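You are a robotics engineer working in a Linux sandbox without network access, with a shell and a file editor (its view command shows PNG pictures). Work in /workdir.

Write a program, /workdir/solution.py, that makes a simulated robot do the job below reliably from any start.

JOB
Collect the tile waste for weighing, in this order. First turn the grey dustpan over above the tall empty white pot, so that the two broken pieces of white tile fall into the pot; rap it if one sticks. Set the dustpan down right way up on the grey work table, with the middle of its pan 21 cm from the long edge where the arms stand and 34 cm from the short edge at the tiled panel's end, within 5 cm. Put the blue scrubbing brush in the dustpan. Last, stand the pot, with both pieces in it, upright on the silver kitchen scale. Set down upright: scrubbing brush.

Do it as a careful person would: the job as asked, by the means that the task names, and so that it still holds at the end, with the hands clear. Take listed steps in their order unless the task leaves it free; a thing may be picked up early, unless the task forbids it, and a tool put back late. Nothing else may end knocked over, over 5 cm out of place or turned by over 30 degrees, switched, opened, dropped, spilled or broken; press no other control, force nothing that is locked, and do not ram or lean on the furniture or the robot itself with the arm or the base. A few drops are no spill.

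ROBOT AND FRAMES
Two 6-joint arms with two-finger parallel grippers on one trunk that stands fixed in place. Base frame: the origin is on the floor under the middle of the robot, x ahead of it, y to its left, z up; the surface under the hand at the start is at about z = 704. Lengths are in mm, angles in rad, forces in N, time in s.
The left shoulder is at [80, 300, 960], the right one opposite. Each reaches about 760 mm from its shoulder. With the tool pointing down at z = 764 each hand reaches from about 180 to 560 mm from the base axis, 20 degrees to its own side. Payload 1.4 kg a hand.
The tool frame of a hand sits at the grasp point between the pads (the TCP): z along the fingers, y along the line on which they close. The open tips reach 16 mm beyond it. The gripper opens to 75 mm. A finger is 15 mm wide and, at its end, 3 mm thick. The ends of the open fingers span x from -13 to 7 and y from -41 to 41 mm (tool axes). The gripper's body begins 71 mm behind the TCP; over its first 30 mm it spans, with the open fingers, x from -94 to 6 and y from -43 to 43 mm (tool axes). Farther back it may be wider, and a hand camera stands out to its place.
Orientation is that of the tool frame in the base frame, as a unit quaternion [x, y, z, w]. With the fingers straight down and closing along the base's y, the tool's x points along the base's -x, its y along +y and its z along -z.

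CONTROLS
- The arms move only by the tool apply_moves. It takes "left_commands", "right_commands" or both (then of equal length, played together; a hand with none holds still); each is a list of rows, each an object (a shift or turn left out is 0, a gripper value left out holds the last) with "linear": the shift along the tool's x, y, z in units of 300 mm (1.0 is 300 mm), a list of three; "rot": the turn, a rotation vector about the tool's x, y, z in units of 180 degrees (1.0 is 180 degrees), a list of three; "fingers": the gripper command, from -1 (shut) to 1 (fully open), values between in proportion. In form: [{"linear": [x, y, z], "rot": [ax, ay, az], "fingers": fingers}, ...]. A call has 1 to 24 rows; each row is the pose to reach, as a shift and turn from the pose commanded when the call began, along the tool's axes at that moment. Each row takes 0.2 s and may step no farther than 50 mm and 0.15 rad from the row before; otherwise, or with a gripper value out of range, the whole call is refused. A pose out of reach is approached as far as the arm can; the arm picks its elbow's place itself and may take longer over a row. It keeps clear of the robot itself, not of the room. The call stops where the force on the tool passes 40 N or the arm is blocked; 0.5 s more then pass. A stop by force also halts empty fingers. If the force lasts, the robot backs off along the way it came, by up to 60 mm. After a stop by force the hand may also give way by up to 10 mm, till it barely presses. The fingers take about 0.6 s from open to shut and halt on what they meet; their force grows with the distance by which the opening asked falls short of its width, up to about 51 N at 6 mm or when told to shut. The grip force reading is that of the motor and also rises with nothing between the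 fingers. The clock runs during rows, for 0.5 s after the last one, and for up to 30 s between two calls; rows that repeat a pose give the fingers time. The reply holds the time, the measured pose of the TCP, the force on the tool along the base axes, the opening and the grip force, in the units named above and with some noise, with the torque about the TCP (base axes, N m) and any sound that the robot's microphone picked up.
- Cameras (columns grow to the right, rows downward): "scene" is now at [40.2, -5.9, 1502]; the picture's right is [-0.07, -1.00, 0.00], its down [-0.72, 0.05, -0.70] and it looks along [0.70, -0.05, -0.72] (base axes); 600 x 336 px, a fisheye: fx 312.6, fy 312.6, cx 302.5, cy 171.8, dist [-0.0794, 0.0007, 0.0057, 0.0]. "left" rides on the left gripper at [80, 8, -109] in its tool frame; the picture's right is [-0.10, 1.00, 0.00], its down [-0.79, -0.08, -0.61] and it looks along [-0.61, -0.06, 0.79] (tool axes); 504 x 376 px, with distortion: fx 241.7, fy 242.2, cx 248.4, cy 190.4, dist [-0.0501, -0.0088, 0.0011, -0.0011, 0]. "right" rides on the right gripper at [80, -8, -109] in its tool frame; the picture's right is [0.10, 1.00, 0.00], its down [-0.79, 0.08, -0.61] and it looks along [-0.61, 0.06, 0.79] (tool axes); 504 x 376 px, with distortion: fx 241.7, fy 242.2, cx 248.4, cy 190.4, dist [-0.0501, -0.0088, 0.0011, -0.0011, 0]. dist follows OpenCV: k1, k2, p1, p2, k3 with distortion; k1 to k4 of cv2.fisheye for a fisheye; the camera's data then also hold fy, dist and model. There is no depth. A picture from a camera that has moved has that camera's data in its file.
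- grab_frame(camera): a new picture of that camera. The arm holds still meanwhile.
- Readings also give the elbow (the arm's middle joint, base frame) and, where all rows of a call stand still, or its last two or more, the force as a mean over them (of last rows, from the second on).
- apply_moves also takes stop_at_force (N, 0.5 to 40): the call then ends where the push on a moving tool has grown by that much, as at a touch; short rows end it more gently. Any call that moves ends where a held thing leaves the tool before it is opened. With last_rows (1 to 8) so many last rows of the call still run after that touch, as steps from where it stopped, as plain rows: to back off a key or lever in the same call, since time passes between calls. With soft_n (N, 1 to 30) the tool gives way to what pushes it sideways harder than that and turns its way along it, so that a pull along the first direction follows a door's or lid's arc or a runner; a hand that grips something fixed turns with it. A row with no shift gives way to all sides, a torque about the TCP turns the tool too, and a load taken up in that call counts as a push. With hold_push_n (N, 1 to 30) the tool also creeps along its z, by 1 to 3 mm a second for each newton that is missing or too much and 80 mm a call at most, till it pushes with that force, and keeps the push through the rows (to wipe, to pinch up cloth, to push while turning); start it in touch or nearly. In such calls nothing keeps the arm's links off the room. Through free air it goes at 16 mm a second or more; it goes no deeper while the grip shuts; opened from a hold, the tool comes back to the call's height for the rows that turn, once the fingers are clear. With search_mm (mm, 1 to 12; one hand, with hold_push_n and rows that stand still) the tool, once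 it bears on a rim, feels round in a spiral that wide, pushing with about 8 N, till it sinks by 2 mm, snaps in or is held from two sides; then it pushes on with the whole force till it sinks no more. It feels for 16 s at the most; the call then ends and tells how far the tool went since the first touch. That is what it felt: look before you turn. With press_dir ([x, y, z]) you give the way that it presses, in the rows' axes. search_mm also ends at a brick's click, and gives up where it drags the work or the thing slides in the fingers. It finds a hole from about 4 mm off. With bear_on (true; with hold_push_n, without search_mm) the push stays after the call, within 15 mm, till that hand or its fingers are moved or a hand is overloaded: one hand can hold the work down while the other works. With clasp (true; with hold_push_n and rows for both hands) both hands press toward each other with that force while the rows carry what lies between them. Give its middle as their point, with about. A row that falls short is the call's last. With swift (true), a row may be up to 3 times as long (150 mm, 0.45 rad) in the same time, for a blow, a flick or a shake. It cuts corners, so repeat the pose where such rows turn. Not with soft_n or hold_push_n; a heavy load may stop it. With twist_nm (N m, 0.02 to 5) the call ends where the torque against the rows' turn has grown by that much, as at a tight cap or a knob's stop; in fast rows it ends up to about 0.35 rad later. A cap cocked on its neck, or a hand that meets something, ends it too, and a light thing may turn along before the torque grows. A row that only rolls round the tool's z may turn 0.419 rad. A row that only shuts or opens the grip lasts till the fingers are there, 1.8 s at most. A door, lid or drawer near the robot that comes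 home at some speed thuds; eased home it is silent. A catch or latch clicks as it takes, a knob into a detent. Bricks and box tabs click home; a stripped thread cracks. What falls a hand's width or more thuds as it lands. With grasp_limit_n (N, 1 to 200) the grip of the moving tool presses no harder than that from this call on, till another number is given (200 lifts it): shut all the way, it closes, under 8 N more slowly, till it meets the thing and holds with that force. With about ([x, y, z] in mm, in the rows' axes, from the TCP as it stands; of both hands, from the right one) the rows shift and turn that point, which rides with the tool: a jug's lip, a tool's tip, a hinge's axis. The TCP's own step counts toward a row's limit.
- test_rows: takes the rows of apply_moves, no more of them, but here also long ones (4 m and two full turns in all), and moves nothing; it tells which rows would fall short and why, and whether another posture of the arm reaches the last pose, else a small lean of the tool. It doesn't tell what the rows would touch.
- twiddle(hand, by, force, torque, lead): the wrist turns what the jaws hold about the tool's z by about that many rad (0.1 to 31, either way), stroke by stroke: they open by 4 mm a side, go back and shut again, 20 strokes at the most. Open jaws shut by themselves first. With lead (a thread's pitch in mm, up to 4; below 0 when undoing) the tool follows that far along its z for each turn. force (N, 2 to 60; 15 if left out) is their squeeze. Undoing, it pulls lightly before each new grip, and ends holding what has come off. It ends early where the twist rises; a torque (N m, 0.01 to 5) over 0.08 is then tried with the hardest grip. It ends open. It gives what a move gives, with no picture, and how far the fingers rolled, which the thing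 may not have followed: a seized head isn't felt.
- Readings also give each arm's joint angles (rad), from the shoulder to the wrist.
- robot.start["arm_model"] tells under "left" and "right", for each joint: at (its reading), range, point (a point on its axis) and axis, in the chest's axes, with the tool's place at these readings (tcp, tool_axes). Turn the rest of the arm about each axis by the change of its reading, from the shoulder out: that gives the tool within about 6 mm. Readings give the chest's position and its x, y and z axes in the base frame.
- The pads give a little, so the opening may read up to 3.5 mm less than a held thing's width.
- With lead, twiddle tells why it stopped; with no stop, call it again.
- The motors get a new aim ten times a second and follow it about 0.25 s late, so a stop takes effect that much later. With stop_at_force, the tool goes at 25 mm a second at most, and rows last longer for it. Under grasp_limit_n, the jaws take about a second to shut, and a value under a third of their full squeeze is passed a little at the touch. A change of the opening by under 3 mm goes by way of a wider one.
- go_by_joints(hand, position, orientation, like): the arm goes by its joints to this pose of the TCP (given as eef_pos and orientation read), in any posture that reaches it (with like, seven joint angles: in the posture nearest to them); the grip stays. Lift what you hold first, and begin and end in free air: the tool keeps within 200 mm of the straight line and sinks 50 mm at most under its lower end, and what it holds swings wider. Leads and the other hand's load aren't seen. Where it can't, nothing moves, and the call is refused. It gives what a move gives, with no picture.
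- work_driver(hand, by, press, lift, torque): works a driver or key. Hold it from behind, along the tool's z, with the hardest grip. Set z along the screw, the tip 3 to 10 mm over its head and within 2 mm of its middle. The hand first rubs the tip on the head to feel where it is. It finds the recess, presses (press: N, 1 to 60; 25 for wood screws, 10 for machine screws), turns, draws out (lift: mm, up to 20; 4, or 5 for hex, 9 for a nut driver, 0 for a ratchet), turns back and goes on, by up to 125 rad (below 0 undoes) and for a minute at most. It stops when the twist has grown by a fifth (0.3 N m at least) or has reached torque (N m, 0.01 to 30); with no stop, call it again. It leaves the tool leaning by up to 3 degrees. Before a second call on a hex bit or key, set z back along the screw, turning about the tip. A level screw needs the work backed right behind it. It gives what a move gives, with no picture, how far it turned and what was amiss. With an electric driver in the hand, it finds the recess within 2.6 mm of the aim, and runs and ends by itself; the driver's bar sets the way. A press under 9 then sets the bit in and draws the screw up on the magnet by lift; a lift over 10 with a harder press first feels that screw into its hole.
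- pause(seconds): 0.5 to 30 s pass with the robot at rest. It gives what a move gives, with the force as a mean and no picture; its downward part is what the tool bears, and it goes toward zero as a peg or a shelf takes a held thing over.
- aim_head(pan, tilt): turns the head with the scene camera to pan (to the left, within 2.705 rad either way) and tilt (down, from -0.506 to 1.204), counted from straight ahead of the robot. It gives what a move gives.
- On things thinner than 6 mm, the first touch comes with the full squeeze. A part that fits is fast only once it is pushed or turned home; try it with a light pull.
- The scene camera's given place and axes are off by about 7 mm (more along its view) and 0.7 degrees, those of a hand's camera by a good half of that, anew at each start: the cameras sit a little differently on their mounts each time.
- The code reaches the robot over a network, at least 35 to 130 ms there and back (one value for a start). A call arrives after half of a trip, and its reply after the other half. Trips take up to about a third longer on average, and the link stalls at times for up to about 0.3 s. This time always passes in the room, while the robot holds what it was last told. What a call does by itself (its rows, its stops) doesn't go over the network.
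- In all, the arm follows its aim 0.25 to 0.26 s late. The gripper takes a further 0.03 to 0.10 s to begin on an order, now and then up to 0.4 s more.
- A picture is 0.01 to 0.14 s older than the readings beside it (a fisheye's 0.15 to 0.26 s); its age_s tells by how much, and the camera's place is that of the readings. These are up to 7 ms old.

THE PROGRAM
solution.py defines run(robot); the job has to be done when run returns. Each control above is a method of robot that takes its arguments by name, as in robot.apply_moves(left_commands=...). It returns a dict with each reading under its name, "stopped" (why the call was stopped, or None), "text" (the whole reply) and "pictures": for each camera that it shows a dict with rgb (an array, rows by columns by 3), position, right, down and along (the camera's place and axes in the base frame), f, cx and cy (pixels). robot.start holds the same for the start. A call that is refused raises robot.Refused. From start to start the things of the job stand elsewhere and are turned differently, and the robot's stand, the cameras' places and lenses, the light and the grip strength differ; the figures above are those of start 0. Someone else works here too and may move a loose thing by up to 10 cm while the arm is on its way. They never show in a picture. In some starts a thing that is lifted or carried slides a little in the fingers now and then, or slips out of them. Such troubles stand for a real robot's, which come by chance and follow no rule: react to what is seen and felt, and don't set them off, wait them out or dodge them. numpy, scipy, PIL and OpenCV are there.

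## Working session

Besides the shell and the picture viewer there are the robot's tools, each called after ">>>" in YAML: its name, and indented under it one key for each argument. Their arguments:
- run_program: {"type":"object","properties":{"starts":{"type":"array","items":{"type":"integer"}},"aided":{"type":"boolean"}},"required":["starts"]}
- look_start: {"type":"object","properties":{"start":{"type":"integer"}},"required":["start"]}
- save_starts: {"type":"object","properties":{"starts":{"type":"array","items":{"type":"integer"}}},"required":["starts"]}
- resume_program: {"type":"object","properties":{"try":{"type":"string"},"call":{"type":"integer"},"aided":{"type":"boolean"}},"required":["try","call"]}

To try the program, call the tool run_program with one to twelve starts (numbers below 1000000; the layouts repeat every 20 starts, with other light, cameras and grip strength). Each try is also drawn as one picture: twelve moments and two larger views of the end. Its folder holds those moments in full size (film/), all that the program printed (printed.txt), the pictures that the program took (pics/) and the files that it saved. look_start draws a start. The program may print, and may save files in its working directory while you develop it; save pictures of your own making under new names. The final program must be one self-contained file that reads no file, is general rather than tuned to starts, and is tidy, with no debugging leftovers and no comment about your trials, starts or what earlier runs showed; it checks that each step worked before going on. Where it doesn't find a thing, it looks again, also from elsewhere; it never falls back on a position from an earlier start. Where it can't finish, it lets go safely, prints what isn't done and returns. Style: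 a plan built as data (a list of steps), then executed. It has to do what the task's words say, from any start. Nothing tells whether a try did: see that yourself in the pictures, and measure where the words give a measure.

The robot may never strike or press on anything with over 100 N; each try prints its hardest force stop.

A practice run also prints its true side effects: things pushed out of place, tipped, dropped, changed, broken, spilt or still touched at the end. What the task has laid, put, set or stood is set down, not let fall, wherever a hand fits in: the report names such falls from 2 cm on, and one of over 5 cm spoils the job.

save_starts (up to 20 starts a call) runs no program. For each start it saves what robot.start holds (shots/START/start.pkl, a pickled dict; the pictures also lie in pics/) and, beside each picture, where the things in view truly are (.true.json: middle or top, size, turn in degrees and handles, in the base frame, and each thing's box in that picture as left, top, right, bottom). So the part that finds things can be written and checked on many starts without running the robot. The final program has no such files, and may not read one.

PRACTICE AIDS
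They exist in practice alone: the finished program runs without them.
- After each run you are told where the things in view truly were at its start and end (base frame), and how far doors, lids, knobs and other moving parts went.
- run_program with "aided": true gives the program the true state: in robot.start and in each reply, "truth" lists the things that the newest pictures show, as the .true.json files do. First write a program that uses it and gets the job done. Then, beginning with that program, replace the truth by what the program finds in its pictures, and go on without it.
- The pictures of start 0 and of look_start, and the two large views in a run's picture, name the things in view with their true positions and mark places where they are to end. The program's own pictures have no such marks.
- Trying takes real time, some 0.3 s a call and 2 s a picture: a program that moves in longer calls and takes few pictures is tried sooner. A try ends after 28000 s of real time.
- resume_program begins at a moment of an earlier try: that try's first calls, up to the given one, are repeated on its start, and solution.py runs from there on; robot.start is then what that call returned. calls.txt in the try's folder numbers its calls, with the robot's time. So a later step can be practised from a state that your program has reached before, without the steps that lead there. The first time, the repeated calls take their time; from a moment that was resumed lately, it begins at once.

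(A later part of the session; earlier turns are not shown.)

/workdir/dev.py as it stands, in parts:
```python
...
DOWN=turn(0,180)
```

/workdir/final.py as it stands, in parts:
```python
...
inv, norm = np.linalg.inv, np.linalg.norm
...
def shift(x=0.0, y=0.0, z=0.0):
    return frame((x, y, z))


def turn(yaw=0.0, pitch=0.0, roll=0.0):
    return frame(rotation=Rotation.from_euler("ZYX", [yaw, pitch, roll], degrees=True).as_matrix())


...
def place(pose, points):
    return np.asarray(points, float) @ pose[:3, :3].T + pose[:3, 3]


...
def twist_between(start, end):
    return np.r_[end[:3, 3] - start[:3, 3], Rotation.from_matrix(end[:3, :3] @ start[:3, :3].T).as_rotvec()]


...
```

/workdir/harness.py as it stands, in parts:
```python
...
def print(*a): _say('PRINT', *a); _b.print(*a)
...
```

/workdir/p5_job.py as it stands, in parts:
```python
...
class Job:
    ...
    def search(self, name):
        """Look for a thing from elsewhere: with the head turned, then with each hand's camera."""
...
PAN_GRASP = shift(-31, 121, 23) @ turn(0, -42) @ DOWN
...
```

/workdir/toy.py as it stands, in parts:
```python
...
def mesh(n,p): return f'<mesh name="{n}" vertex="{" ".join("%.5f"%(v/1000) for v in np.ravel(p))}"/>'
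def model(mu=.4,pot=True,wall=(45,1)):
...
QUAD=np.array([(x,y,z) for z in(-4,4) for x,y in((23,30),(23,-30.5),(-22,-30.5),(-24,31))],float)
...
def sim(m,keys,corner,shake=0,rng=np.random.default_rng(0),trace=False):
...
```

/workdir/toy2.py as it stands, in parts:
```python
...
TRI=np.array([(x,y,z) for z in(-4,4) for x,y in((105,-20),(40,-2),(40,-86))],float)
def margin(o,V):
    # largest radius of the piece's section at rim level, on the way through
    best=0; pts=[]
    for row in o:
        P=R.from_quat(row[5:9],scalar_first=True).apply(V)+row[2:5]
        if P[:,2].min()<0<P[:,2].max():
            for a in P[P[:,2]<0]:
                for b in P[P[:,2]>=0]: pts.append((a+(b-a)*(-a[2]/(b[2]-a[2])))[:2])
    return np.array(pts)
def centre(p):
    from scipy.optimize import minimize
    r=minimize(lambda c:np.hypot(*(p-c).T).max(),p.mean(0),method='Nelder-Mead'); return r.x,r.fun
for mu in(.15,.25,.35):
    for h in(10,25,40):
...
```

```bash
cd /workdir && awk '/empty_pan/{exit} {print}' runs/037_start189/full.txt | cut -c1-200 | grep -v "find \(table\|brush\|scale\|dustpan\)" | head -90
```

```text
   4.2 r review/survey/park/move 11 [230.7 -578.9 978.5] [-59.3 -30.3 -0.1] w 75.1 F [-2 5 -4] lag [0 0 0 0 0 0] ease 0.79 0.79 
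   6.9 l review/survey/park/move 11 [226.8 579.2 978.7] [59.9 -29.9 -0.1] w 75.1 F [-2 -5 -3] lag [0 0 0 0 0 0] ease 0.78 0.78 
  PIC 0 scene review/survey ustpan [527 100 736] t0 | ng pot [522 -185 769] t0 | brush [413 446 746] t0 | tri [635 57 714] t4 | quad [547 65 711] t0
    fit dustpan q 0.78 sh 1.00 [567.6 103.6 706.2] [0.5 -0 0.1] moved [-0.2 -0.3 1.4] 0.5
    find pot (array([524.1, -181.7, 705.2]), 0) [0.62, 0.32, 0.28, 0.25]
    pieces [[66.0, -33.0, 9.0], [-12.0, -33.0, 9.0]]
  20.6 r bring_pot_near/lift_pot/pick/fingers 2 [230.9 -579.1 979.4] [-59.6 -30.2 0.1] w 48.0 F [-1 3 -2] lag [-0 0 -1 -0 0 0] ease 0.78 0.79 
  23.6 r bring_pot_near/lift_pot/pick/move 12 [530.6 -221.6 938.7] [3.7 -20.8 5 ] w 48.0 F [-10 -2 -3] lag [-1 5 -7 0 1 1] ease 0.51 0.51 
  24.4 r bring_pot_near/lift_pot/pick/move 1 [531.1 -218.9 933.6] [4.2 -19.2 5.5] w 48.0 F [-9 -2 -3] lag [-2 5 -6 -0 0 1] ease 0.46 0.48 
  PIC 1 right bring_pot_near/lift_pot/pick ustpan [527 100 736] t0 | ng pot [522 -185 769] t0 | brush [413 446 746] t0 | tri [635 57 714] t4 | quad [547 65 711] t0
    fit pot q 0.81 sh 0.67 [529.3 -196.8 712.2] [1.2 -3.8 -1.6] moved [5.2 -15.1 7 ] 4.3
  26.2 r bring_pot_near/lift_pot/pick/move 4 [524.5 -249.6 874.7] [5.4 -22.5 3.8] w 48.0 F [6 0 -1] lag [-1 1 2 -0 -1 1] ease 0.85 0.87 
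  27.0 r lift_pot/pick/settle/move 1 [525.3 -254 882.3] [5.6 -23.6 3.3] w 48.0 F [2 1 0] lag [-2 1 3 -0 -1 1] ease 0.86 0.88 
  PIC 2 right bring_pot_near/lift_pot/pick ustpan [527 100 736] t0 | ng pot [597 -138 769] t0 | brush [413 446 746] t0 | tri [635 57 714] t4 | quad [547 65 711] t0
    fit pot q 0.09 sh 0.80 [525.1 -191.4 721.4] [0.6 -4.3 -0.5] moved [-4.2 5.4 9.3] 1.3
    fit pot q 0.22 sh 0.78 [514.5 -223.3 694.4] [-1.4 -1.3 -21.9] moved [-14.7 -26.5 -17.8] 20.6
PRINT Trouble: the pot is not where it was.
  31.0 r let_go/park/move 12 [227 -581.1 980.9] [-59.9 -30.8 0.6] w 48.0 F [-2 6 -4] lag [3 -1 -1 0 -0 0] ease 0.79 0.80 
  PIC 3 scene review/survey ustpan [527 100 736] t0 | ng pot [597 -138 769] t0 | brush [413 446 746] t0 | tri [635 57 714] t4 | quad [547 65 711] t0
    find pot (array([599.7, -134.2, 705.9]), 0) [0.6, 0.29, 0.29, 0.22, 0.08]
    pieces [[66.0, -33.0, 9.0], [-11.0, -33.0, 9.0]]
  40.7 r bring_pot_near/lift_pot/pick/fingers 2 [227.2 -581.2 981.7] [-60.1 -30.8 0.8] w 48.0 F [-0 2 -2] lag [3 -1 -2 -0 -0 0] ease 0.79 0.80 
  44.1 r bring_pot_near/lift_pot/pick/move 14 [586.8 -203.7 948.1] [2.8 -22.3 4.8] w 48.0 F [-7 -2 0] lag [23 35 -15 0 2 5] ease 0.01 -0.30 right hand out of reach, approached as far as the arm can: r
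  44.8 r bring_pot_near/lift_pot/pick/move 3 [591.4 -201.8 949.1] [3.2 -23.4 5.1] w 48.0 F [-5 -1 0] lag [25 45 -21 -0 4 6] ease 0.01 -0.40 right hand out of reach, approached as far as the arm can: r
  45.6 r lift_pot/pick/settle/move 3 [595.4 -199.2 946.1] [3.2 -24.1 5.2] w 48.0 F [-6 -1 -2] lag [26 53 -23 -0 6 7] ease 0.01 -0.49 right hand out of reach, approached as far as the arm can: row 1 (r
  PIC 4 right bring_pot_near/lift_pot/pick ustpan [527 100 736] t0 | ng pot [597 -138 769] t0 | brush [413 446 746] t0 | tri [635 57 714] t4 | quad [547 65 711] t0
    fit pot q 0.13 sh 0.85 [614.9 -133.7 700.8] [-0.4 -1.2 -0.4] moved [15.2 0.4 -5.1] 1.3
    fit pot q 0.20 sh 0.72 [585.3 -172.5 693 ] [-0.2 8.2 -16.4] moved [-14.4 -38.3 -12.9] 18.3
PRINT Trouble: the pot is not where it was.
  47.2 r let_go/park/move 14 [580.3 -202.4 910.7] [3.4 -17.7 4.3] w 48.0 F [2 0 -1] lag [0 0 0 0 0 0] ease 0.03 0.03 stopped in row 2 (right hand): the force on the tool passed its limit at 40 N (the 
PRINT Trouble: the right arm was stopped: stopped in row 2 (right hand): the force on the tool passed its limit at 40 N (the readings are from after the stop); the commanded pose is now the measured o
  50.5 r let_go/park/move 14 [233.5 -584.9 984.3] [-59.8 -31.9 1.2] w 48.0 F [2 -2 2] lag [-4 5 -4 1 2 -1] ease 0.80 0.78 
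  PIC 5 scene review/survey ustpan [527 100 736] t0 | ng pot [597 -138 769] t0 | brush [413 446 746] t0 | tri [635 57 714] t4 | quad [547 65 711] t0
    find pot (array([598.1, -134 , 707.9]), 0) [0.62, 0.61, 0.31, 0.28, 0.23]
    pieces [[66.0, -33.0, 9.0], [-12.0, -34.0, 9.0]]
  60.4 r bring_pot_near/lift_pot/pick/fingers 2 [233 -583.8 982.4] [-59.9 -31.5 1.2] w 48.0 F [1 -1 1] lag [-3 4 -2 1 2 -1] ease 0.80 0.78 
  63.8 r bring_pot_near/lift_pot/pick/move 14 [586.2 -198 949.1] [2.3 -22.4 5.8] w 48.0 F [-9 -2 -1] lag [22 28 -20 0 4 4] ease 0.01 -0.33 right hand out of reach, approached as far as the arm can: ro
  64.6 r bring_pot_near/lift_pot/pick/move 2 [588.2 -197.3 944.3] [2.8 -22.3 5.9] w 48.0 F [-5 -1 -0] lag [30 42 -21 -0 5 6] ease 0.01 -0.47 right hand out of reach, approached as far as the arm can: 
  65.4 r lift_pot/pick/settle/move 3 [593 -195.6 930.1] [2.8 -22 5.9] w 48.0 F [-2 -1 -2] lag [30 50 -10 -0 6 8] ease 0.01 -0.57 right hand out of reach, approached as far as the arm can: row 1 (row 1
  PIC 6 right bring_pot_near/lift_pot/pick ustpan [527 100 736] t0 | ng pot [597 -138 769] t0 | brush [413 446 746] t0 | tri [635 57 714] t4 | quad [547 65 711] t0
    fit pot q 0.72 sh 0.88 [641.1 -137.1 753.6] [-3.6 -9.7 -0.1] moved [43 -3.1 45.7] 10.3
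  66.6 r bring_pot_near/lift_pot/pick/move 4 [578.5 -193.7 907.3] [3.8 -16.9 5.1] w 48.0 F [-16 -4 -10] lag [50 55 25 1 -1 8] ease 0.01 -0.60 right hand out of reach, approached as far as the arm can:
  67.6 r lift_pot/pick/settle/move 6 [578 -189.5 926.7] [4.6 -18.8 4.9] w 48.0 F [0 0 -4] lag [60 59 30 1 -4 8] ease 0.01 -0.64 right hand out of reach, approached as far as the arm can: row 2 (row 2:
  PIC 7 right bring_pot_near/lift_pot/pick ustpan [527 100 736] t0 | ng pot [597 -138 769] t0 | brush [413 446 746] t0 | tri [635 57 714] t4 | quad [547 65 711] t0
    fit pot q 0.20 sh 0.77 [638.8 -149.7 751.7] [-0.4 -9.6 -2.6] moved [-2.4 -12.5 -2 ] 2.0
    fit pot q 0.35 sh 0.75 [630.6 -156.6 757.1] [-4.1 9.4 -8.6] moved [-10.6 -19.5 3.5] 21.1
PRINT Trouble: the pot is not where it was.
  72.0 r let_go/park/move 14 [237.7 -579.3 974.2] [-62 -32.1 5.2] w 48.0 F [-2 6 -4] lag [110 12 10 0 1 8] ease 0.85 0.80 
  PIC 8 scene review/survey ustpan [527 100 736] t0 | ng pot [597 -138 769] t0 | brush [413 446 746] t0 | tri [635 57 714] t4 | quad [547 65 711] t0
    find pot (array([596.8, -133.6, 709.4]), 0) [0.62, 0.6, 0.3, 0.28, 0.23]
    pieces [[66.0, -34.0, 9.0], [-11.0, -34.0, 9.0]]
  81.7 r bring_pot_near/lift_pot/pick/fingers 2 [237.8 -579.8 974.6] [-62.1 -32.1 5.1] w 48.0 F [-1 2 -1] lag [110 12 10 0 1 8] ease 0.85 0.80 
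  85.0 r bring_pot_near/lift_pot/pick/move 14 [587.4 -197.3 948.7] [3.1 -22.9 5.1] w 48.0 F [-8 -2 -2] lag [69 86 -6 -0 4 12] ease 0.02 -0.95 right hand out of reach, approached as far as the arm can:
  86.2 r bring_pot_near/lift_pot/pick/move 2 [592.8 -195.9 947 ] [3.5 -23.8 5.2] w 48.0 F [-8 -2 -2] lag [70 100 -10 -0 7 14] ease 0.01 -1.10 right hand out of reach, approached as far as the arm can:
  87.2 r lift_pot/pick/settle/move 3 [590.5 -195.8 934.7] [3.6 -22.2 4.9] w 48.0 F [-5 -1 -2] lag [74 110 -1 -0 6 15] ease 0.02 -1.19 right hand out of reach, approached as far as the arm can: row 1 (
  PIC 9 right bring_pot_near/lift_pot/pick ustpan [527 100 736] t0 | ng pot [597 -138 769] t0 | brush [413 446 746] t0 | tri [635 57 714] t4 | quad [547 65 711] t0
    fit pot q 0.74 sh 0.90 [633.9 -139 743.4] [-0.7 -8.2 -0.8] moved [37 -5.4 34 ] 8.3
  88.7 r bring_pot_near/lift_pot/pick/move 3 [576.1 -194.6 902.5] [4.4 -16.5 4.2] w 48.0 F [10 2 1] lag [0 0 0 0 0 0] ease 0.03 0.03 stopped in row 2 (right hand): the force on the tool passed its lim
PRINT Trouble: the right arm was stopped: stopped in row 2 (right hand): the force on the tool passed its limit at 40 N (the readings are from after the stop); the commanded pose is now the measured o
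  92.0 r let_go/park/move 14 [232.9 -583.2 986 ] [-60.1 -31.7 1.3] w 48.0 F [-0 3 -1] lag [-3 3 -6 1 2 -1] ease 0.79 0.78 
  PIC 10 scene review/survey ustpan [527 100 736] t0 | ng pot [597 -138 769] t0 | brush [413 446 746] t0 | tri [635 57 714] t4 | quad [547 65 711] t0
    find pot (array([595.8, -133.4, 710.6]), 0) [0.61, 0.61, 0.29, 0.28, 0.23]
    pieces [[66.0, -33.0, 9.0], [-12.0, -34.0, 9.0]]
 101.8 r bring_pot_near/lift_pot/pick/fingers 2 [233 -584.2 987.1] [-60.3 -31.9 1.4] w 48.0 F [0 -1 2] lag [-3 4 -7 1 2 -0] ease 0.79 0.78 
 105.2 r bring_pot_near/lift_pot/pick/move 14 [582.8 -193 948.6] [3.2 -21.8 5.8] w 48.0 F [-4 -0 0] lag [21 26 -21 0 4 4] ease 0.01 -0.29 right hand out of reach, approached as far as the arm can: row
 106.0 r bring_pot_near/lift_pot/pick/move 2 [575.7 -193.3 931.4] [3.4 -18.2 5.4] w 48.0 F [0 0 -1] lag [39 39 -9 1 1 6] ease 0.00 -0.44 right hand out of reach, approached as far as the arm can: row 
 106.7 r lift_pot/pick/settle/move 3 [574.9 -193.5 921.3] [3.9 -17.2 5.2] w 48.0 F [2 -1 -3] lag [49 48 4 1 -0 7] ease 0.01 -0.53 right hand out of reach, approached as far as the arm can: row 1 (row 
  PIC 11 right bring_pot_near/lift_pot/pick ustpan [527 100 736] t0 | ng pot [597 -138 769] t0 | brush [413 446 746] t0 | tri [635 57 714] t4 | quad [547 65 711] t0
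    fit pot q 0.78 sh 0.91 [597.5 -146.4 707.5] [-0.9 -1.8 -2.1] moved [1.7 -13.1 -3.1] 2.9
 108.5 r bring_pot_near/lift_pot/pick/move 3 [610.8 -193.7 905.7] [8.1 -25.8 3.8] w 48.0 F [-13 -2 -3] lag [41 44 -23 -0 4 7] ease 0.08 -0.48 
 109.5 r lift_pot/pick/settle/move 2 [599.3 -200.9 874.8] [8.9 -20.6 2.8] w 48.0 F [5 1 1] lag [43 42 -18 -0 3 6] ease 0.08 -0.49 
  PIC 12 right bring_pot_near/lift_pot/pick ustpan [527 100 736] t0 | ng pot [597 -138 769] t0 | brush [413 446 746] t0 | tri [635 57 714] t4 | quad [547 65 711] t0
    fit pot q 0.60 sh 0.84 [604.3 -148.9 714.3] [0.1 -4.2 -1.9] moved [6.9 -2.5 6.8] 2.4
 111.5 r bring_pot_near/lift_pot/pick/move 4 [607.2 -209.3 802.2] [8.6 -23.1 2.2] w 48.0 F [13 3 -1] lag [41 45 -10 0 2 6] ease 0.29 -0.27 
 112.3 r lift_pot/pick/settle/move 1 [605.5 -207.7 805.7] [8.6 -23.2 2.4] w 48.0 F [-1 -0 -1] lag [43 46 -5 1 2 6] ease 0.31 -0.26 
 113.1 r lift_pot/pick/settle/move 1 [607.5 -208.2 811.9] [8.6 -23.9 2.5] w 48.0 F [10 2 -1] lag [43 47 -6 1 2 6] ease 0.31 -0.26 
  PIC 13 right bring_pot_near/lift_pot/pick ustpan [527 100 736] t0 | ng pot [597 -138 769] t0 | brush [413 446 746] t0 | tri [635 57 714] t4 | quad [547 65 711] t0
    fit pot q 0.61 sh 0.59 [596 -148.6 712.1] [0 -4.5 -2.2] moved [-8.3 0.3 -2.2] 0.5
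 114.3 r bring_pot_near/lift_pot/pick/move 1 [598.7 -207.8 810 ] [8.6 -23.8 2.5] w 48.0 F [11 2 -1] lag [42 48 -7 1 1 6] ease 0.39 -0.16 
  PIC 14 right bring_pot_near/lift_pot/pick ustpan [527 100 736] t0 | ng pot [597 -138 769] t0 | brush [413 446 746] t0 | tri [635 57 714] t4 | quad [547 65 711] t0
    fit pot q 0.62 sh 0.62 [594.9 -146.3 712.7] [-0.2 -4.7 -2.2] moved [-1.1 2.3 0.6] 0.4
 115.9 r bring_pot_near/lift_pot/pick/fingers 2 [598.2 -207.9 809 ] [8.3 -23.9 2.7] w 3.2 F [8 1 0] lag [43 48 -6 1 2 6] ease 0.40 -0.16 
 117.1 r bring_pot_near/lift_pot/carry/move 3 [596 -208 832.5] [8.4 -23.1 2.5] w 3.2 F [-4 -0 -4] lag [46 48 0 1 1 6] ease 0.34 -0.22 
 119.2 r bring_pot_near/carry/move 8 [461.3 -183.3 834.4] [17.3 -23.8 1.7] w 3.2 F [8 2 -2] lag [41 36 -3 1 1 7] ease 1.13 1.00 
  PIC 15 scene bring_pot_near/sight_load ustpan [527 100 736] t0 | ng pot [451 -127 798] t2 | brush [413 446 746] t0 | tri [635 57 714] t4 | quad [547 65 711] t0
    fit pot q 0.57 sh 0.79 [452.5 -116.9 741.2] [8.7 -1.3 3.1] moved [2.5 -5.4 5.6] 3.5
 120.4 r bring_pot_near/settle/move 2 [456 -168.6 833.4] [19.5 -23.5 -1.4] w 3.2 F [-6 -3 -0] lag [40 35 -9 0 3 6] ease 1.13 0.98 
 121.2 r bring_pot_near/settle/move 1 [455.7 -168.1 825.5] [19.2 -21.8 -1.7] w 3.2 F [-4 -2 -0] lag [40 33 -7 1 2 6] ease 1.11 0.95 
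 122.4 r bring_pot_near/set_down/carry/move 3 [461.6 -166.5 810.2] [18.8 -22.5 -1.5] w 3.2 F [-2 -1 4] lag [34 31 -15 0 3 6] ease 1.17 1.03 
 123.1 r bring_pot_near/set_down/move 1 [463.1 -164.5 807.8] [18.5 -23.4 -0.9] w 3.2 F [-1 -1 5] lag [32 29 -22 -0 3 6] ease 1.19 1.06 
```

```bash
cd /workdir && cat > toy4.py <<'E'
import mujoco, numpy as np
from toy import *
src=open('toy2.py').read(); exec(src[src.index('def margin'):src.index('for mu in')])
rng=np.random.default_rng(1)
for mu,mr in((.32,.32),(.32,.03),(.22,.22)):
    m=model(mu,False); k=[i for i in range(m.ngeom) if m.geom_dataid[i]==1][0]; m.geom_priority[k]=1; m.geom_friction[k,0]=mr
    for pitch in(8,12,16,19,22,26):
        out=[]
        for _ in range(8):
            o=sim(m,[(0,pitch,86),(.3,pitch,88),(1.5,pitch,96),(3,pitch,104),(4.5,pitch,112),(6,pitch,119)],np.array((60,55,25.)),shake=rng.uniform(0,3),rng=rng)
            p=margin(o,QUAD)
            if len(p): c,r=centre(p); out.append((o[-1,1],*c,r))
        out=np.array(out); print(mu,mr,pitch,len(out),'roll,x,y,r mean',out.mean(0),'max',out.max(0),'min',out.min(0))
E
python3 toy4.py
```

```text
0.32 0.32 8 8 roll,x,y,r mean [102.  -8.  -5.  29.] max [103.  -6.  -3.  30.] min [101. -11.  -9.  29.]
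0.32 0.32 12 8 roll,x,y,r mean [104.  -7.  -6.  29.] max [104.  -3.  -4.  30.] min [103. -10.  -9.  28.]
0.32 0.32 16 8 roll,x,y,r mean [106.  -5.  -8.  29.] max [108.  -2.  -5.  29.] min [105.  -7. -10.  28.]
0.32 0.32 19 8 roll,x,y,r mean [109.  -4.  -8.  29.] max [110.  -1.  -5.  29.] min [108.  -5. -10.  28.]
0.32 0.32 22 8 roll,x,y,r mean [111.  -2.  -8.  28.] max [111.   1.  -4.  29.] min [110.  -3. -12.  28.]
0.32 0.32 26 8 roll,x,y,r mean [113.   3. -11.  28.] max [113.   5.  -9.  29.] min [112.   1. -13.  27.]
0.32 0.03 8 8 roll,x,y,r mean [100.  -7.  -6.  30.] max [101.  -4.  -4.  31.] min [ 99. -10.  -7.  30.]
0.32 0.03 12 8 roll,x,y,r mean [100.  -6.  -8.  30.] max [101.  -3.  -7.  31.] min [ 99.  -7. -10.  29.]
0.32 0.03 16 8 roll,x,y,r mean [100.  -3. -10.  30.] max [101.   1.  -7.  30.] min [ 99.  -6. -12.  29.]
0.32 0.03 19 8 roll,x,y,r mean [100.  -4. -10.  29.] max [101.  -1.  -7.  30.] min [ 99.  -5. -14.  29.]
0.32 0.03 22 8 roll,x,y,r mean [100.  -1. -11.  30.] max [101.   3.  -6.  31.] min [ 99.  -3. -16.  29.]
0.32 0.03 26 8 roll,x,y,r mean [101.   2. -11.  29.] max [102.   5.  -9.  30.] min [ 99.  -0. -13.  28.]
0.22 0.22 8 8 roll,x,y,r mean [101.  -7.  -5.  29.] max [102.  -5.  -1.  30.] min [100.  -9.  -7.  29.]
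0.22 0.22 12 8 roll,x,y,r mean [103.  -4.  -6.  29.] max [104.   0.  -4.  30.] min [102.  -8.  -9.  28.]
0.22 0.22 16 8 roll,x,y,r mean [105.  -4.  -7.  29.] max [106.  -1.  -5.  30.] min [104.  -6. -11.  28.]
0.22 0.22 19 8 roll,x,y,r mean [106.  -2.  -8.  28.] max [107.  -0.  -6.  29.] min [105.  -5. -12.  28.]
0.22 0.22 22 8 roll,x,y,r mean [107.   1.  -8.  28.] max [108.   2.  -5.  29.] min [106.  -1. -11.  28.]
0.22 0.22 26 8 roll,x,y,r mean [108.   7. -10.  28.] max [109.  10.  -9.  30.] min [107.   5. -11.  28.]
```

```bash
cd /workdir && python3 - <<'E'
import glob,re,pickle,numpy as np
np.set_printoptions(precision=0,suppress=True)
from collections import Counter
C=Counter()
for r in sorted(glob.glob('runs/0[123]*')):
    try: L=open(r+'/full.txt').read().split('\n')
    except: continue
    s=[]
    for i,l in enumerate(L):
        if 'heard' in l and ('tip_pan' in l or 'empty' in l):
            m=re.search(r'TRUE pan \[(.*?)\] corner \[(.*?)\]',L[i+1])
            if m: e=np.array(m.group(1).split(),float); s.append(('tilt' if e[2]<20 else 'roll',l.split('heard:')[1].strip()[:30]))
    for x in s: C[x]+=1
    if any(x[1]!='thud' for x in s) or len(s)>2: print(r,s)
print(C)
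for r in sorted(glob.glob('runs/037*')+glob.glob('runs/032*')):
    L=pickle.load(open(r+'/log.pkl','rb')); K={}; a=None
    for e in L:
        K.update(e['truth'])
        if 'tip_pan' in e['tag']: a=np.array(K['mixing pot']['centre']); t0=np.array(K['tri']['centre'])
        elif a is not None and 'place_pan' in e['tag'] and 'quad' in e['truth']:
            p=np.array(K['mixing pot']['centre']); print(r[5:],'pot moved',(p-a)[:2],'tri',K['tri']['centre']-p,K['tri']['tilt'],'quad',K['quad']['centre']-p,K['quad']['tilt']); break
E
```

```text
runs/023_start45 [('tilt', 'thud, thud'), ('roll', 'thud')]
runs/023_start77 [('tilt', 'thud, thud'), ('roll', 'thud')]
runs/025_start104 [('tilt', 'thud, thud'), ('roll', 'thud')]
runs/025_start107 [('tilt', 'thud, thud'), ('roll', 'thud')]
runs/026_start119 [('tilt', 'thud, thud'), ('roll', 'thud')]
runs/026_start120 [('tilt', 'thud, thud'), ('roll', 'thud')]
runs/026_start121 [('tilt', 'thud, thud'), ('roll', 'thud')]
runs/028_start125 [('tilt', 'thud, thud'), ('roll', 'thud')]
runs/028_start127 [('tilt', 'thud'), ('roll', 'thud, thud')]
runs/028_start140 [('tilt', 'thud, thud')]
runs/030_start148 [('tilt', 'thud, thud'), ('roll', 'thud')]
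runs/031_start143 [('tilt', 'thud, thud'), ('roll', 'thud')]
runs/031_start144 [('tilt', 'thud, thud'), ('roll', 'thud')]
runs/031_start145 [('tilt', 'thud'), ('roll', 'thud, thud')]
runs/031_start150 [('tilt', 'thud, thud'), ('roll', 'thud')]
runs/032_start161 [('tilt', 'thud, thud'), ('roll', 'thud')]
runs/037_start180 [('tilt', 'thud, thud')]
runs/037_start183 [('roll', 'thud, thud')]
runs/037_start186 [('roll', 'thud, thud')]
runs/037_start189 [('tilt', 'thud, thud'), ('roll', 'thud')]
runs/037_start191 [('tilt', 'thud, thud, thud')]
Counter({('roll', 'thud'): 62, ('tilt', 'thud'): 52, ('tilt', 'thud, thud'): 16, ('roll', 'thud, thud'): 4, ('tilt', 'thud, thud, thud'): 1})
032_start160 pot moved [-1. -1.] tri [  3.  -3. -57.] 0 quad [-12.  -8. -50.] 12
032_start161 pot moved [ 0. -7.] tri [  6.  -5. -57.] 0 quad [ -7.   6. -50.] 180
032_start162 pot moved [-8.  0.] tri [ 11.  -4. -57.] 0 quad [ -8.  -3. -50.] 0
032_start163 pot moved [-3. -4.] tri [  3.   3. -57.] 0 quad [ -6. -15. -51.] 11
032_start164 pot moved [-1. -7.] tri [-65.  41. 125.] 8 quad [ -8.  15. -50.] 180
032_start165 pot moved [  4. -12.] tri [  6.  10. -57.] 180 quad [-12.   5. -50.] 0
032_start166 pot moved [ 2. -1.] tri [-70.  24. 133.] 8 quad [-21. -92. -51.] 163
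032_start169 pot moved [ 6. -9.] tri [ -1.   7. -57.] 0 quad [  1.   9. -50.] 0
032_start170 pot moved [4. 0.] tri [ 45.   2. -30.] 105 quad [ -8.  10. -57.] 0
037_start181 pot moved [ -7. -12.] tri [  9. -10. -57.] 0 quad [-14.  -6. -50.] 180
037_start182 pot moved [ 2. -8.] tri [  5.  -2. -57.] 0 quad [-10.  -8. -50.] 180
037_start183 pot moved [-3.  0.] tri [  5.  -4. -57.] 0 quad [ 156. -163.  -61.] 180
037_start188 pot moved [-1. -1.] tri [  3.   1. -57.] 180 quad [ -5.  15. -50.] 171
037_start189 pot moved [ 0. -4.] tri [  9.  -3. -57.] 0 quad [-10.  -4. -50.] 180
037_start190 pot moved [ 0. -3.] tri [ 11.   2. -57.] 0 quad [-10. -11. -50.] 11
037_start191 pot moved [0. 0.] tri [-90.  34. 123.] 7 quad [ 12.   0. -50.] 0
```

```bash
cd /workdir && cat > x27.py <<'E'
from dev import *
import sys,glob
for r in sorted(sum([glob.glob('runs/'+p) for p in sys.argv[1:]],[])):
    L=open(r+'/full.txt').read().split('\n'); print(r); rim=None; out=[]
    for i,l in enumerate(L):
        m=re.search(r'ng pot \[(.*?)\]',l)
        if m: rim=np.array(m.group(1).split(),float)+(0,0,65)
        m=re.search(r'TRUE pan \[(.*?)\] corner \[(.*?)\]',l)
        if not m or 'tip_pan' not in L[i-1]: continue
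        e,c=[np.array(g.split(),float) for g in m.groups()]
        if e[2]<60: continue
        p,a=[np.array(g.split(),float) for g in re.findall(r'\[(.*?)\]',L[i-1])[:2]]
        H=shift(*p)@turn(*a)@inv(DOWN); T=shift(*(rim+place(turn(e[0]),c)))@turn(*e)@shift(-133,122,-1)
        print('  ',L[i-1][:7],e,c,(twist_between(H,T@PAN_GRASP)*np.r_[1,1,1,57.3,57.3,57.3]).round(),'thud' if 'thud' in L[i-1] else '')
E
python3 x27.py 037_start183 032_start166 037_start186; cat runs/037_start183/calls.txt | sed -n 58,70p
```

```text
runs/032_start166
     62.3  [-52.3  12.6  71.5] [43. 38. 22.] [  8.  14. -14.   2.   2.  -0.] 
     63.4  [-52.7  12.4  71.6] [42. 37. 26.] [  8.  13. -14.   2.   2.  -1.] 
     65.5  [-49.6  12.8  87.9] [54. 47. 51.] [11. 13. -9.  2.  1. -0.] 
     66.7  [-49.3  16.4  87.9] [44. 46. 20.] [ 12.  12. -10.   3.   2.  -1.] 
     68.6  [-44.   17.   96.3] [58. 45. 31.] [12. 12. -7.  2.  1. -0.] 
     71.1  [-39.7  20.7 103.9] [58. 45. 35.] [10. 11. -5.  3.  0. -0.] thud
     73.6  [-36.2  25.9 112.3] [58. 47. 31.] [12.  9. -4.  3.  0. -0.] 
     75.7  [-37.   35.4 118.6] [54. 36. 31.] [12.  8. -5.  3.  1. -1.] 
runs/037_start183
    105.0  [-63.7  13.1  70.4] [52. 50. 18.] [ 18.   8. -24.  -1.   3.  -0.] 
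    106.2  [-63.9  12.5  71.5] [53. 53. 22.] [ 17.   7. -23.  -0.   3.  -1.] 
    108.1  [-61.5  13.4  87.9] [67. 65. 42.] [ 22.   4. -19.  -0.   2.  -2.] 
    109.5  [-59.8  15.5  85.8] [54. 59. 18.] [ 24.   6. -20.  -0.   3.  -1.] 
    111.4  [-54.6  18.5  95.3] [60. 60. 12.] [ 25.   4. -18.   0.   2.  -1.] 
    113.9  [-50.6  21.  102.9] [70. 63. 26.] [ 26.   3. -16.  -0.   1.  -2.] thud
    116.5  [-47.9  25.5 110. ] [71. 59. 22.] [ 26.   3. -16.   0.   1.  -2.] 
    118.4  [-48.1  29.2 113.1] [75. 52. 32.] [ 27.   3. -12.  -1.   1.  -1.] 
runs/037_start186
     60.4  [-51.4  13.8  71.4] [49. 48. 27.] [  9.   4. -14.   1.   2.  -3.] 
     62.9  [-48.   15.8  87.9] [56. 57. 39.] [ 12.   3. -12.   2.   2.  -2.] 
     64.0  [-47.2  17.9  87.9] [46. 58. 21.] [ 11.   3. -11.   2.   2.  -2.] 
     66.4  [-42.8  19.6  96.4] [59. 56. 24.] [ 13.   2. -10.   2.   2.  -3.] 
     68.8  [-38.1  24.2 104.3] [53. 61. 26.] [ 13.   4. -10.   2.   2.  -2.] thud
     71.1  [-34.5  27.9 111.6] [59. 60. 28.] [ 14.   4. -10.   3.   1.  -2.] 
     73.4  [-38.4  38.3 118.5] [49. 47. 24.] [ 14.   3. -11.   3.   2.  -2.] 
58 98.2 s apply_moves
59 100.7 s apply_moves
60 100.9 s grab_frame
61 102.3 s apply_moves
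62 102.5 s grab_frame
63 105.0 s apply_moves
64 105.2 s grab_frame
65 106.2 s apply_moves
66 108.1 s apply_moves
67 108.2 s grab_frame
68 109.5 s apply_moves
69 111.4 s apply_moves
70 113.9 s apply_moves
```

```bash
cd /workdir && cat > toy5.py <<'E'
import mujoco, numpy as np, sys
from toy import mesh,R,QUAD
from collections import Counter
TRI=np.array([(x,y,z) for z in(-4,4) for x,y in((105,-20),(40,-2),(40,-86))],float); TRI-=TRI.mean(0)
def model(dt=.002,tau=.004,zeta=1,n=16,th=2.5,mu=.35,mass=.08,boxes=False):
    ms=mesh('q',QUAD)+mesh('t',TRI); g=''
    for i in range(n):
        a=np.array([i,i+1])*2*np.pi/n
        ms+=mesh(f'p{i}',[(r*np.cos(t),r*np.sin(t),z) for t in a for r,z in((67,130),(67-th,130),(54,0),(54-th,0))]); g+=f'<geom type="mesh" mesh="p{i}" mass="{mass*.8/n}"/>'
    g+=f'<geom type="cylinder" size=".053 .002" pos="0 0 .002" mass="{mass*.2}"/>'
    return mujoco.MjModel.from_xml_string(f'''<mujoco><option timestep="{dt}" cone="elliptic" impratio="10" integrator="implicitfast"><flag multiccd="enable"/></option><default><geom friction="{mu} .005 .0001" solref="{tau} {zeta}" solimp=".95 .99 .001"/></default><asset>{ms}</asset><worldbody><geom type="box" size="1 1 .02" pos="0 0 -.02"/>
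<body><freejoint/><geom type="mesh" mesh="q" density="2200"/></body><body pos="0 0 .008"><freejoint/><geom type="mesh" mesh="t" density="2200"/></body><body><freejoint/>{g}</body></worldbody></mujoco>''')
def drop(m,corner,rng):
    d=mujoco.MjData(m); d.qpos[10:14]=R.from_euler('z',rng.uniform(0,6.3)).as_quat(scalar_first=True)
    d.qpos[:3]=(np.array(corner)+(-62,-41,24+130))/1000
    r=R.from_euler('ZYX',[rng.normal(0,5),18+rng.normal(0,3),165+rng.normal(0,6)],degrees=True); d.qpos[3:7]=r.as_quat(scalar_first=True)
    d.qvel[:3]=np.array((0,-.22,-.6))+rng.normal(0,.03,3); d.qvel[3:6]=np.array((19,0,0))+rng.normal(0,1.5,3)
    top=0; landed=False
    for k in range(int(.9/m.opt.timestep)):
        mujoco.mj_step(m,d); landed|=d.qpos[2]<.05
        if landed: top=max(top,d.qpos[2])
    return np.hypot(*(d.qpos[:2]-d.qpos[14:16]))>.06,top*1000,np.hypot(*d.qpos[14:16])*1000,landed
if __name__=='__main__':
    rng=np.random.default_rng(0)
    for dt,tau,z in((.002,.004,1),(.002,.01,1),(.002,.02,1),(.001,.002,1),(.002,.006,.5),(.004,.008,1),(.004,.01,1)):
        m=model(dt,tau,z); o=np.array([drop(m,rng.normal((55,50,25),8),rng) for _ in range(120)])
        print(dt,tau,z,'out',o[:,0].sum(),'bounce pct',np.percentile(o[:,1],[50,90,99,100]).round(),'pot',np.percentile(o[:,2],[10,50,90]).round(),flush=True)
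E
time python3 toy5.py
```

```text
0.002 0.004 1 out 0.0 bounce pct [49. 50. 51. 52.] pot [1. 3. 7.]
0.002 0.01 1 out 0.0 bounce pct [48. 50. 50. 50.] pot [1. 3. 5.]
0.002 0.02 1 out 3.0 bounce pct [49. 50. 50. 50.] pot [1. 3. 6.]
0.001 0.002 1 out 0.0 bounce pct [49. 50. 50. 51.] pot [1. 3. 6.]
0.002 0.006 0.5 out 0.0 bounce pct [ 49.  60. 105. 115.] pot [ 1.  4. 10.]
0.004 0.008 1 out 0.0 bounce pct [47. 49. 50. 50.] pot [1. 3. 5.]
0.004 0.01 1 out 0.0 bounce pct [46. 49. 50. 50.] pot [1. 3. 8.]
real	2m40.386s
user	2m35.616s
sys	0m0.188s
```

```bash
cd /workdir; ls; cat mk.sh; wc -l p*.py final.py; cat p1_geometry.py p2_models.py
```

```text
all_truth.txt
ba1.py
cam.py
chk.py
data.py
dev.py
e.py
e2.py
e3.py
e4.py
e5.py
e6.py
e7.py
e8.py
ed.py
exp1.py
exp2.py
exp3.py
exp4.py
final.py
harness.py
ik2.py
kin.py
lib0.py
mk.sh
mont.py
old
p1_geometry.py
p2_models.py
p3_vision.py
p4_arms.py
p5_job.py
pics
pourstat.py
runs
s10.py
s2.py
s3.py
s4.py
s5.py
s6.py
s7.py
s8.py
s9.py
shots
solution.py
start0
t1.py
t2.py
t3.py
t4.py
t5.py
tiltstat.py
toy.py
toy2.py
toy3.py
toy4.py
toy5.py
tru.py
x1.py
x10.py
x11.py
x12.py
x13.py
x14.py
x15.py
x16.py
x17.py
x18.py
x19.py
x2.py
x20.py
x21.py
x22.py
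x23.py
x24.py
x25.py
x26.py
x27.py
x3.py
x4.py
x5.py
x6.py
x7.py
x8.py
x9.py
#!/bin/bash
cd /workdir
cat p1_geometry.py p2_models.py p3_vision.py p4_arms.py p5_job.py > final.py
if [ "$1" = final ]; then cp final.py solution.py; else cat final.py harness.py > solution.py; fi
python3 -c "import solution" && wc -l final.py
  119 p1_geometry.py
   85 p2_models.py
  198 p3_vision.py
  153 p4_arms.py
  470 p5_job.py
   18 pourstat.py
 1025 final.py
 2068 total
import copy
import re
from collections import Counter
from contextlib import suppress
from dataclasses import dataclass
from itertools import product
from typing import Callable

import cv2
import numpy as np
from scipy.spatial import ConvexHull
from scipy.spatial.transform import Rotation

# ---------------------------------------------------------------- frames (mm, degrees)

TABLE_Z = 704.0
SIDE = {"left": 1, "right": -1}
inv, norm = np.linalg.inv, np.linalg.norm


def frame(position=(0, 0, 0), rotation=np.eye(3)):
    pose = np.eye(4)
    pose[:3, :3], pose[:3, 3] = rotation, position
    return pose


def shift(x=0.0, y=0.0, z=0.0):
    return frame((x, y, z))


def turn(yaw=0.0, pitch=0.0, roll=0.0):
    return frame(rotation=Rotation.from_euler("ZYX", [yaw, pitch, roll], degrees=True).as_matrix())


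def on_table(x, y, yaw=0.0):
    return shift(x, y, TABLE_Z) @ turn(yaw)


def place(pose, points):
    return np.asarray(points, float) @ pose[:3, :3].T + pose[:3, 3]


def twisted(pose, twist):
    """The pose shifted and turned (rad) about its own origin, along the base axes."""
    return frame(pose[:3, 3] + twist[:3], Rotation.from_rotvec(twist[3:]).as_matrix() @ pose[:3, :3])


def twist_between(start, end):
    return np.r_[end[:3, 3] - start[:3, 3], Rotation.from_matrix(end[:3, :3] @ start[:3, :3].T).as_rotvec()]


def yaw_of(pose):
    return np.degrees(np.arctan2(pose[1, 0], pose[0, 0]))


def tilt_of(pose):
    return np.degrees(np.arccos(np.clip(pose[2, 2], -1, 1)))


def apart(a, b):
    """Distance and angle between two poses."""
    angle = Rotation.from_matrix(a[:3, :3].T @ b[:3, :3]).magnitude()
    return norm(a[:3, 3] - b[:3, 3]), np.degrees(angle)


def route(poses, mm, degrees):
    """The way through the poses, in steps of at most so many mm and degrees."""
    path = poses[:1]
    for start, end in zip(poses, poses[1:]):
        count = max(1, int(np.ceil(np.max(np.divide(apart(start, end), (mm, degrees))))))
        step = twist_between(start, end) / count
        path += [twisted(start, step * (k + 1)) for k in range(count)]
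    return path


def unit(vectors):
    return vectors / (norm(vectors, axis=-1, keepdims=True) + 1e-9)


def box(xs, ys, zs):
    return np.array([(x, y, z) for x in xs for y in ys for z in zs], float)


def ring(radius, z, count=36):
    a = np.linspace(0, 2 * np.pi, count + 1)
    return np.c_[radius * np.cos(a), radius * np.sin(a), np.full(count + 1, z)]


def shell(points):
    """The triangles of the convex hull."""
    return points[ConvexHull(points).simplices]


def fan(polygon):
    return np.array([(polygon[0], a, b) for a, b in zip(polygon[1:], polygon[2:])], float)


def along(polyline, step):
    """Evenly spaced points on a polyline, and its direction at each."""
    polyline = np.asarray(polyline, float)
    legs = np.diff(polyline, axis=0)
    ends = np.cumsum(norm(legs, axis=1))
    count = max(1, round(ends[-1] / step))
    at = (np.arange(count) + 0.5) * ends[-1] / count
    leg = np.searchsorted(ends, at)
    tangents = unit(legs[leg])
    return polyline[leg + 1] - tangents * (ends[leg] - at)[:, None], tangents


def hidden(eye, points, triangles, slack=4.0):
    """Which points lie behind one of the triangles, seen from the eye."""
    if not len(triangles):
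        return np.zeros(len(points), bool)
    a, b, c = np.moveaxis(triangles - eye, 1, 0)
    rays = points - eye
    weights = np.stack([rays @ np.cross(b, c).T, rays @ np.cross(c, a).T, rays @ np.cross(a, b).T])
    weights /= np.einsum("ij,ij->i", a, np.cross(b, c)) + 1e-9
    beyond = weights.sum(0) > 1 + slack / norm(rays, axis=1)[:, None]
    return ((weights >= 0).all(0) & beyond).any(1)


# ---------------------------------------------------------------- shapes of the things

class Shape:
    """A thing in its own frame: its creases, the convex parts that give its outline, its walls.

    A crease is a polyline with a sign: +1 if it is brighter to its left, -1 if darker, 0 if unknown.
    """

    def __init__(self, creases=(), parts=(), walls=(), blue=False):
        self.creases, self.parts, self.blue = creases, parts, blue
        self.walls = np.concatenate(walls) if len(walls) else np.zeros((0, 3, 3))

    def edges(self, eye, step):
        """Points on the edges seen from the eye, their directions and their signs."""
        found = []
        for line, sign in self.creases:
            points, tangents = along(line, step)
            found.append(np.c_[points, tangents, np.full(len(points), sign)][~hidden(eye, points, self.walls)])
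        if self.parts:
            ahead = unit(self.parts[0].mean(0) - eye)
            across = unit(np.cross(ahead, np.eye(3)[np.abs(ahead).argmin()]))
            axes = np.c_[across, np.cross(across, ahead)]

            def flat(points):
                return (points - eye) @ axes / np.maximum((points - eye) @ ahead, 5)[:, None]

            hulls = [ConvexHull(flat(part)) for part in self.parts]
            for part, hull in zip(self.parts, hulls):
                points, tangents = along(part[np.r_[hull.vertices, hull.vertices[0]]], step)
                free = np.ones(len(points), bool)
                for other in hulls:
                    if other is not hull:
                        free &= (flat(points) @ other.equations[:, :2].T + other.equations[:, 2]).max(1) > 0
                found.append(np.c_[points, tangents, np.full(len(points), int(self.blue))][free])
        found = np.concatenate(found)
        return found[:, :3], found[:, 3:6], found[:, 6]


def dustpan_shape():
    """Origin under the middle of the pan, x toward the lip."""
    back, lip, half, high = -80, 133, 122, 46
    sides = [[(back, y, 0), (back, y, high), (-25, y, high - 1), (lip, y, 1)] for y in (half, -half)]
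    rear = box([back], [half, -half], [0, high])[[0, 1, 3, 2]]
    floor = box([back, lip], [half, -half], [1])[[0, 1, 3, 2]]
    handle = np.r_[box([back], [-10, 10], [37, 50]), box([-205], [-10, 10], [46, 60])]
    lines = [side + side[:1] for side in sides] + [rear[[1, 2]], rear[[0, 3]], floor[[2, 3]]]
    lines += [[(95, half - 3, 5), (95, 3 - half, 5)]]
    return Shape([(line, 0) for line in lines], [handle], [fan(w) for w in sides + [rear, floor]] + [shell(handle)])


def pot_shape():
    """Origin under its middle; the rim shows as a bright ring."""
    top, bottom = ring(POT_RADIUS, POT_HEIGHT), ring(54, 2)
    walls = [fan([top[i], top[i + 1], bottom[i + 1], bottom[i]]) for i in range(36)]
    return Shape([(top, 1), (ring(POT_RADIUS - 3.5, POT_HEIGHT), -1)], [np.r_[top, bottom]], walls)


def brush_shape():
    """Its blue parts; origin under its middle, x toward the pointed end."""
    plan = [(-81.5, 14), (-78, 21), (-70, 24), (20, 30), (40, 31), (60, 22), (75, 7.5), (81.5, 1)]
    back = np.array([(x, y * s, z) for x, y in plan for s in (1, -1) for z in (26, 34.5)], float)

    def section(x, z, lean):
        a = np.linspace(0, 2 * np.pi, 12, endpoint=False)
        return place(shift(x, 0, z) @ turn(0, lean), np.c_[0 * a, 11.8 * np.cos(a), 8.6 * np.sin(a)])

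    loop = [section(*s) for s in [(-68, 34, 90), (-65.5, 60, 90), (-61, 70, 135), (-51, 74.5, 0),
                                  (31, 74.5, 0), (41, 70, 45), (45.5, 60, 90), (48, 34, 90)]]
    parts = [back] + [np.concatenate(loop[i:j]) for i, j in ((0, 3), (2, 6), (5, 8))]
    return Shape(parts=parts, walls=[shell(part) for part in parts + [back * (1.1, 1.25, 4) - (0, 0, 104)]], blue=True)


def scale_shape():
    """Origin under its middle, x away from the display."""
    corner = ring(14, SCALE_HEIGHT, 12)
    quarters = [corner[3 * i:3 * i + 4] + (96 * x, 71 * y, 0) for i, (x, y) in enumerate([(1, 1), (-1, 1), (-1, -1), (1, -1)])]
    body = box([-114, 114], [-89, 89], [0, SCALE_HEIGHT])
    return Shape([(np.concatenate(quarters + [quarters[0][:1]]), 1)], walls=[shell(body)])


POT_RADIUS, POT_HEIGHT, SCALE_HEIGHT = 67.0, 130.0, 18.0
SHAPES = {"dustpan": dustpan_shape(), "pot": pot_shape(), "brush": brush_shape(), "scale": scale_shape(),
          "table": Shape([([(330, 0, 0), (0, 0, 0), (0, -900, 0)], 1)])}
```

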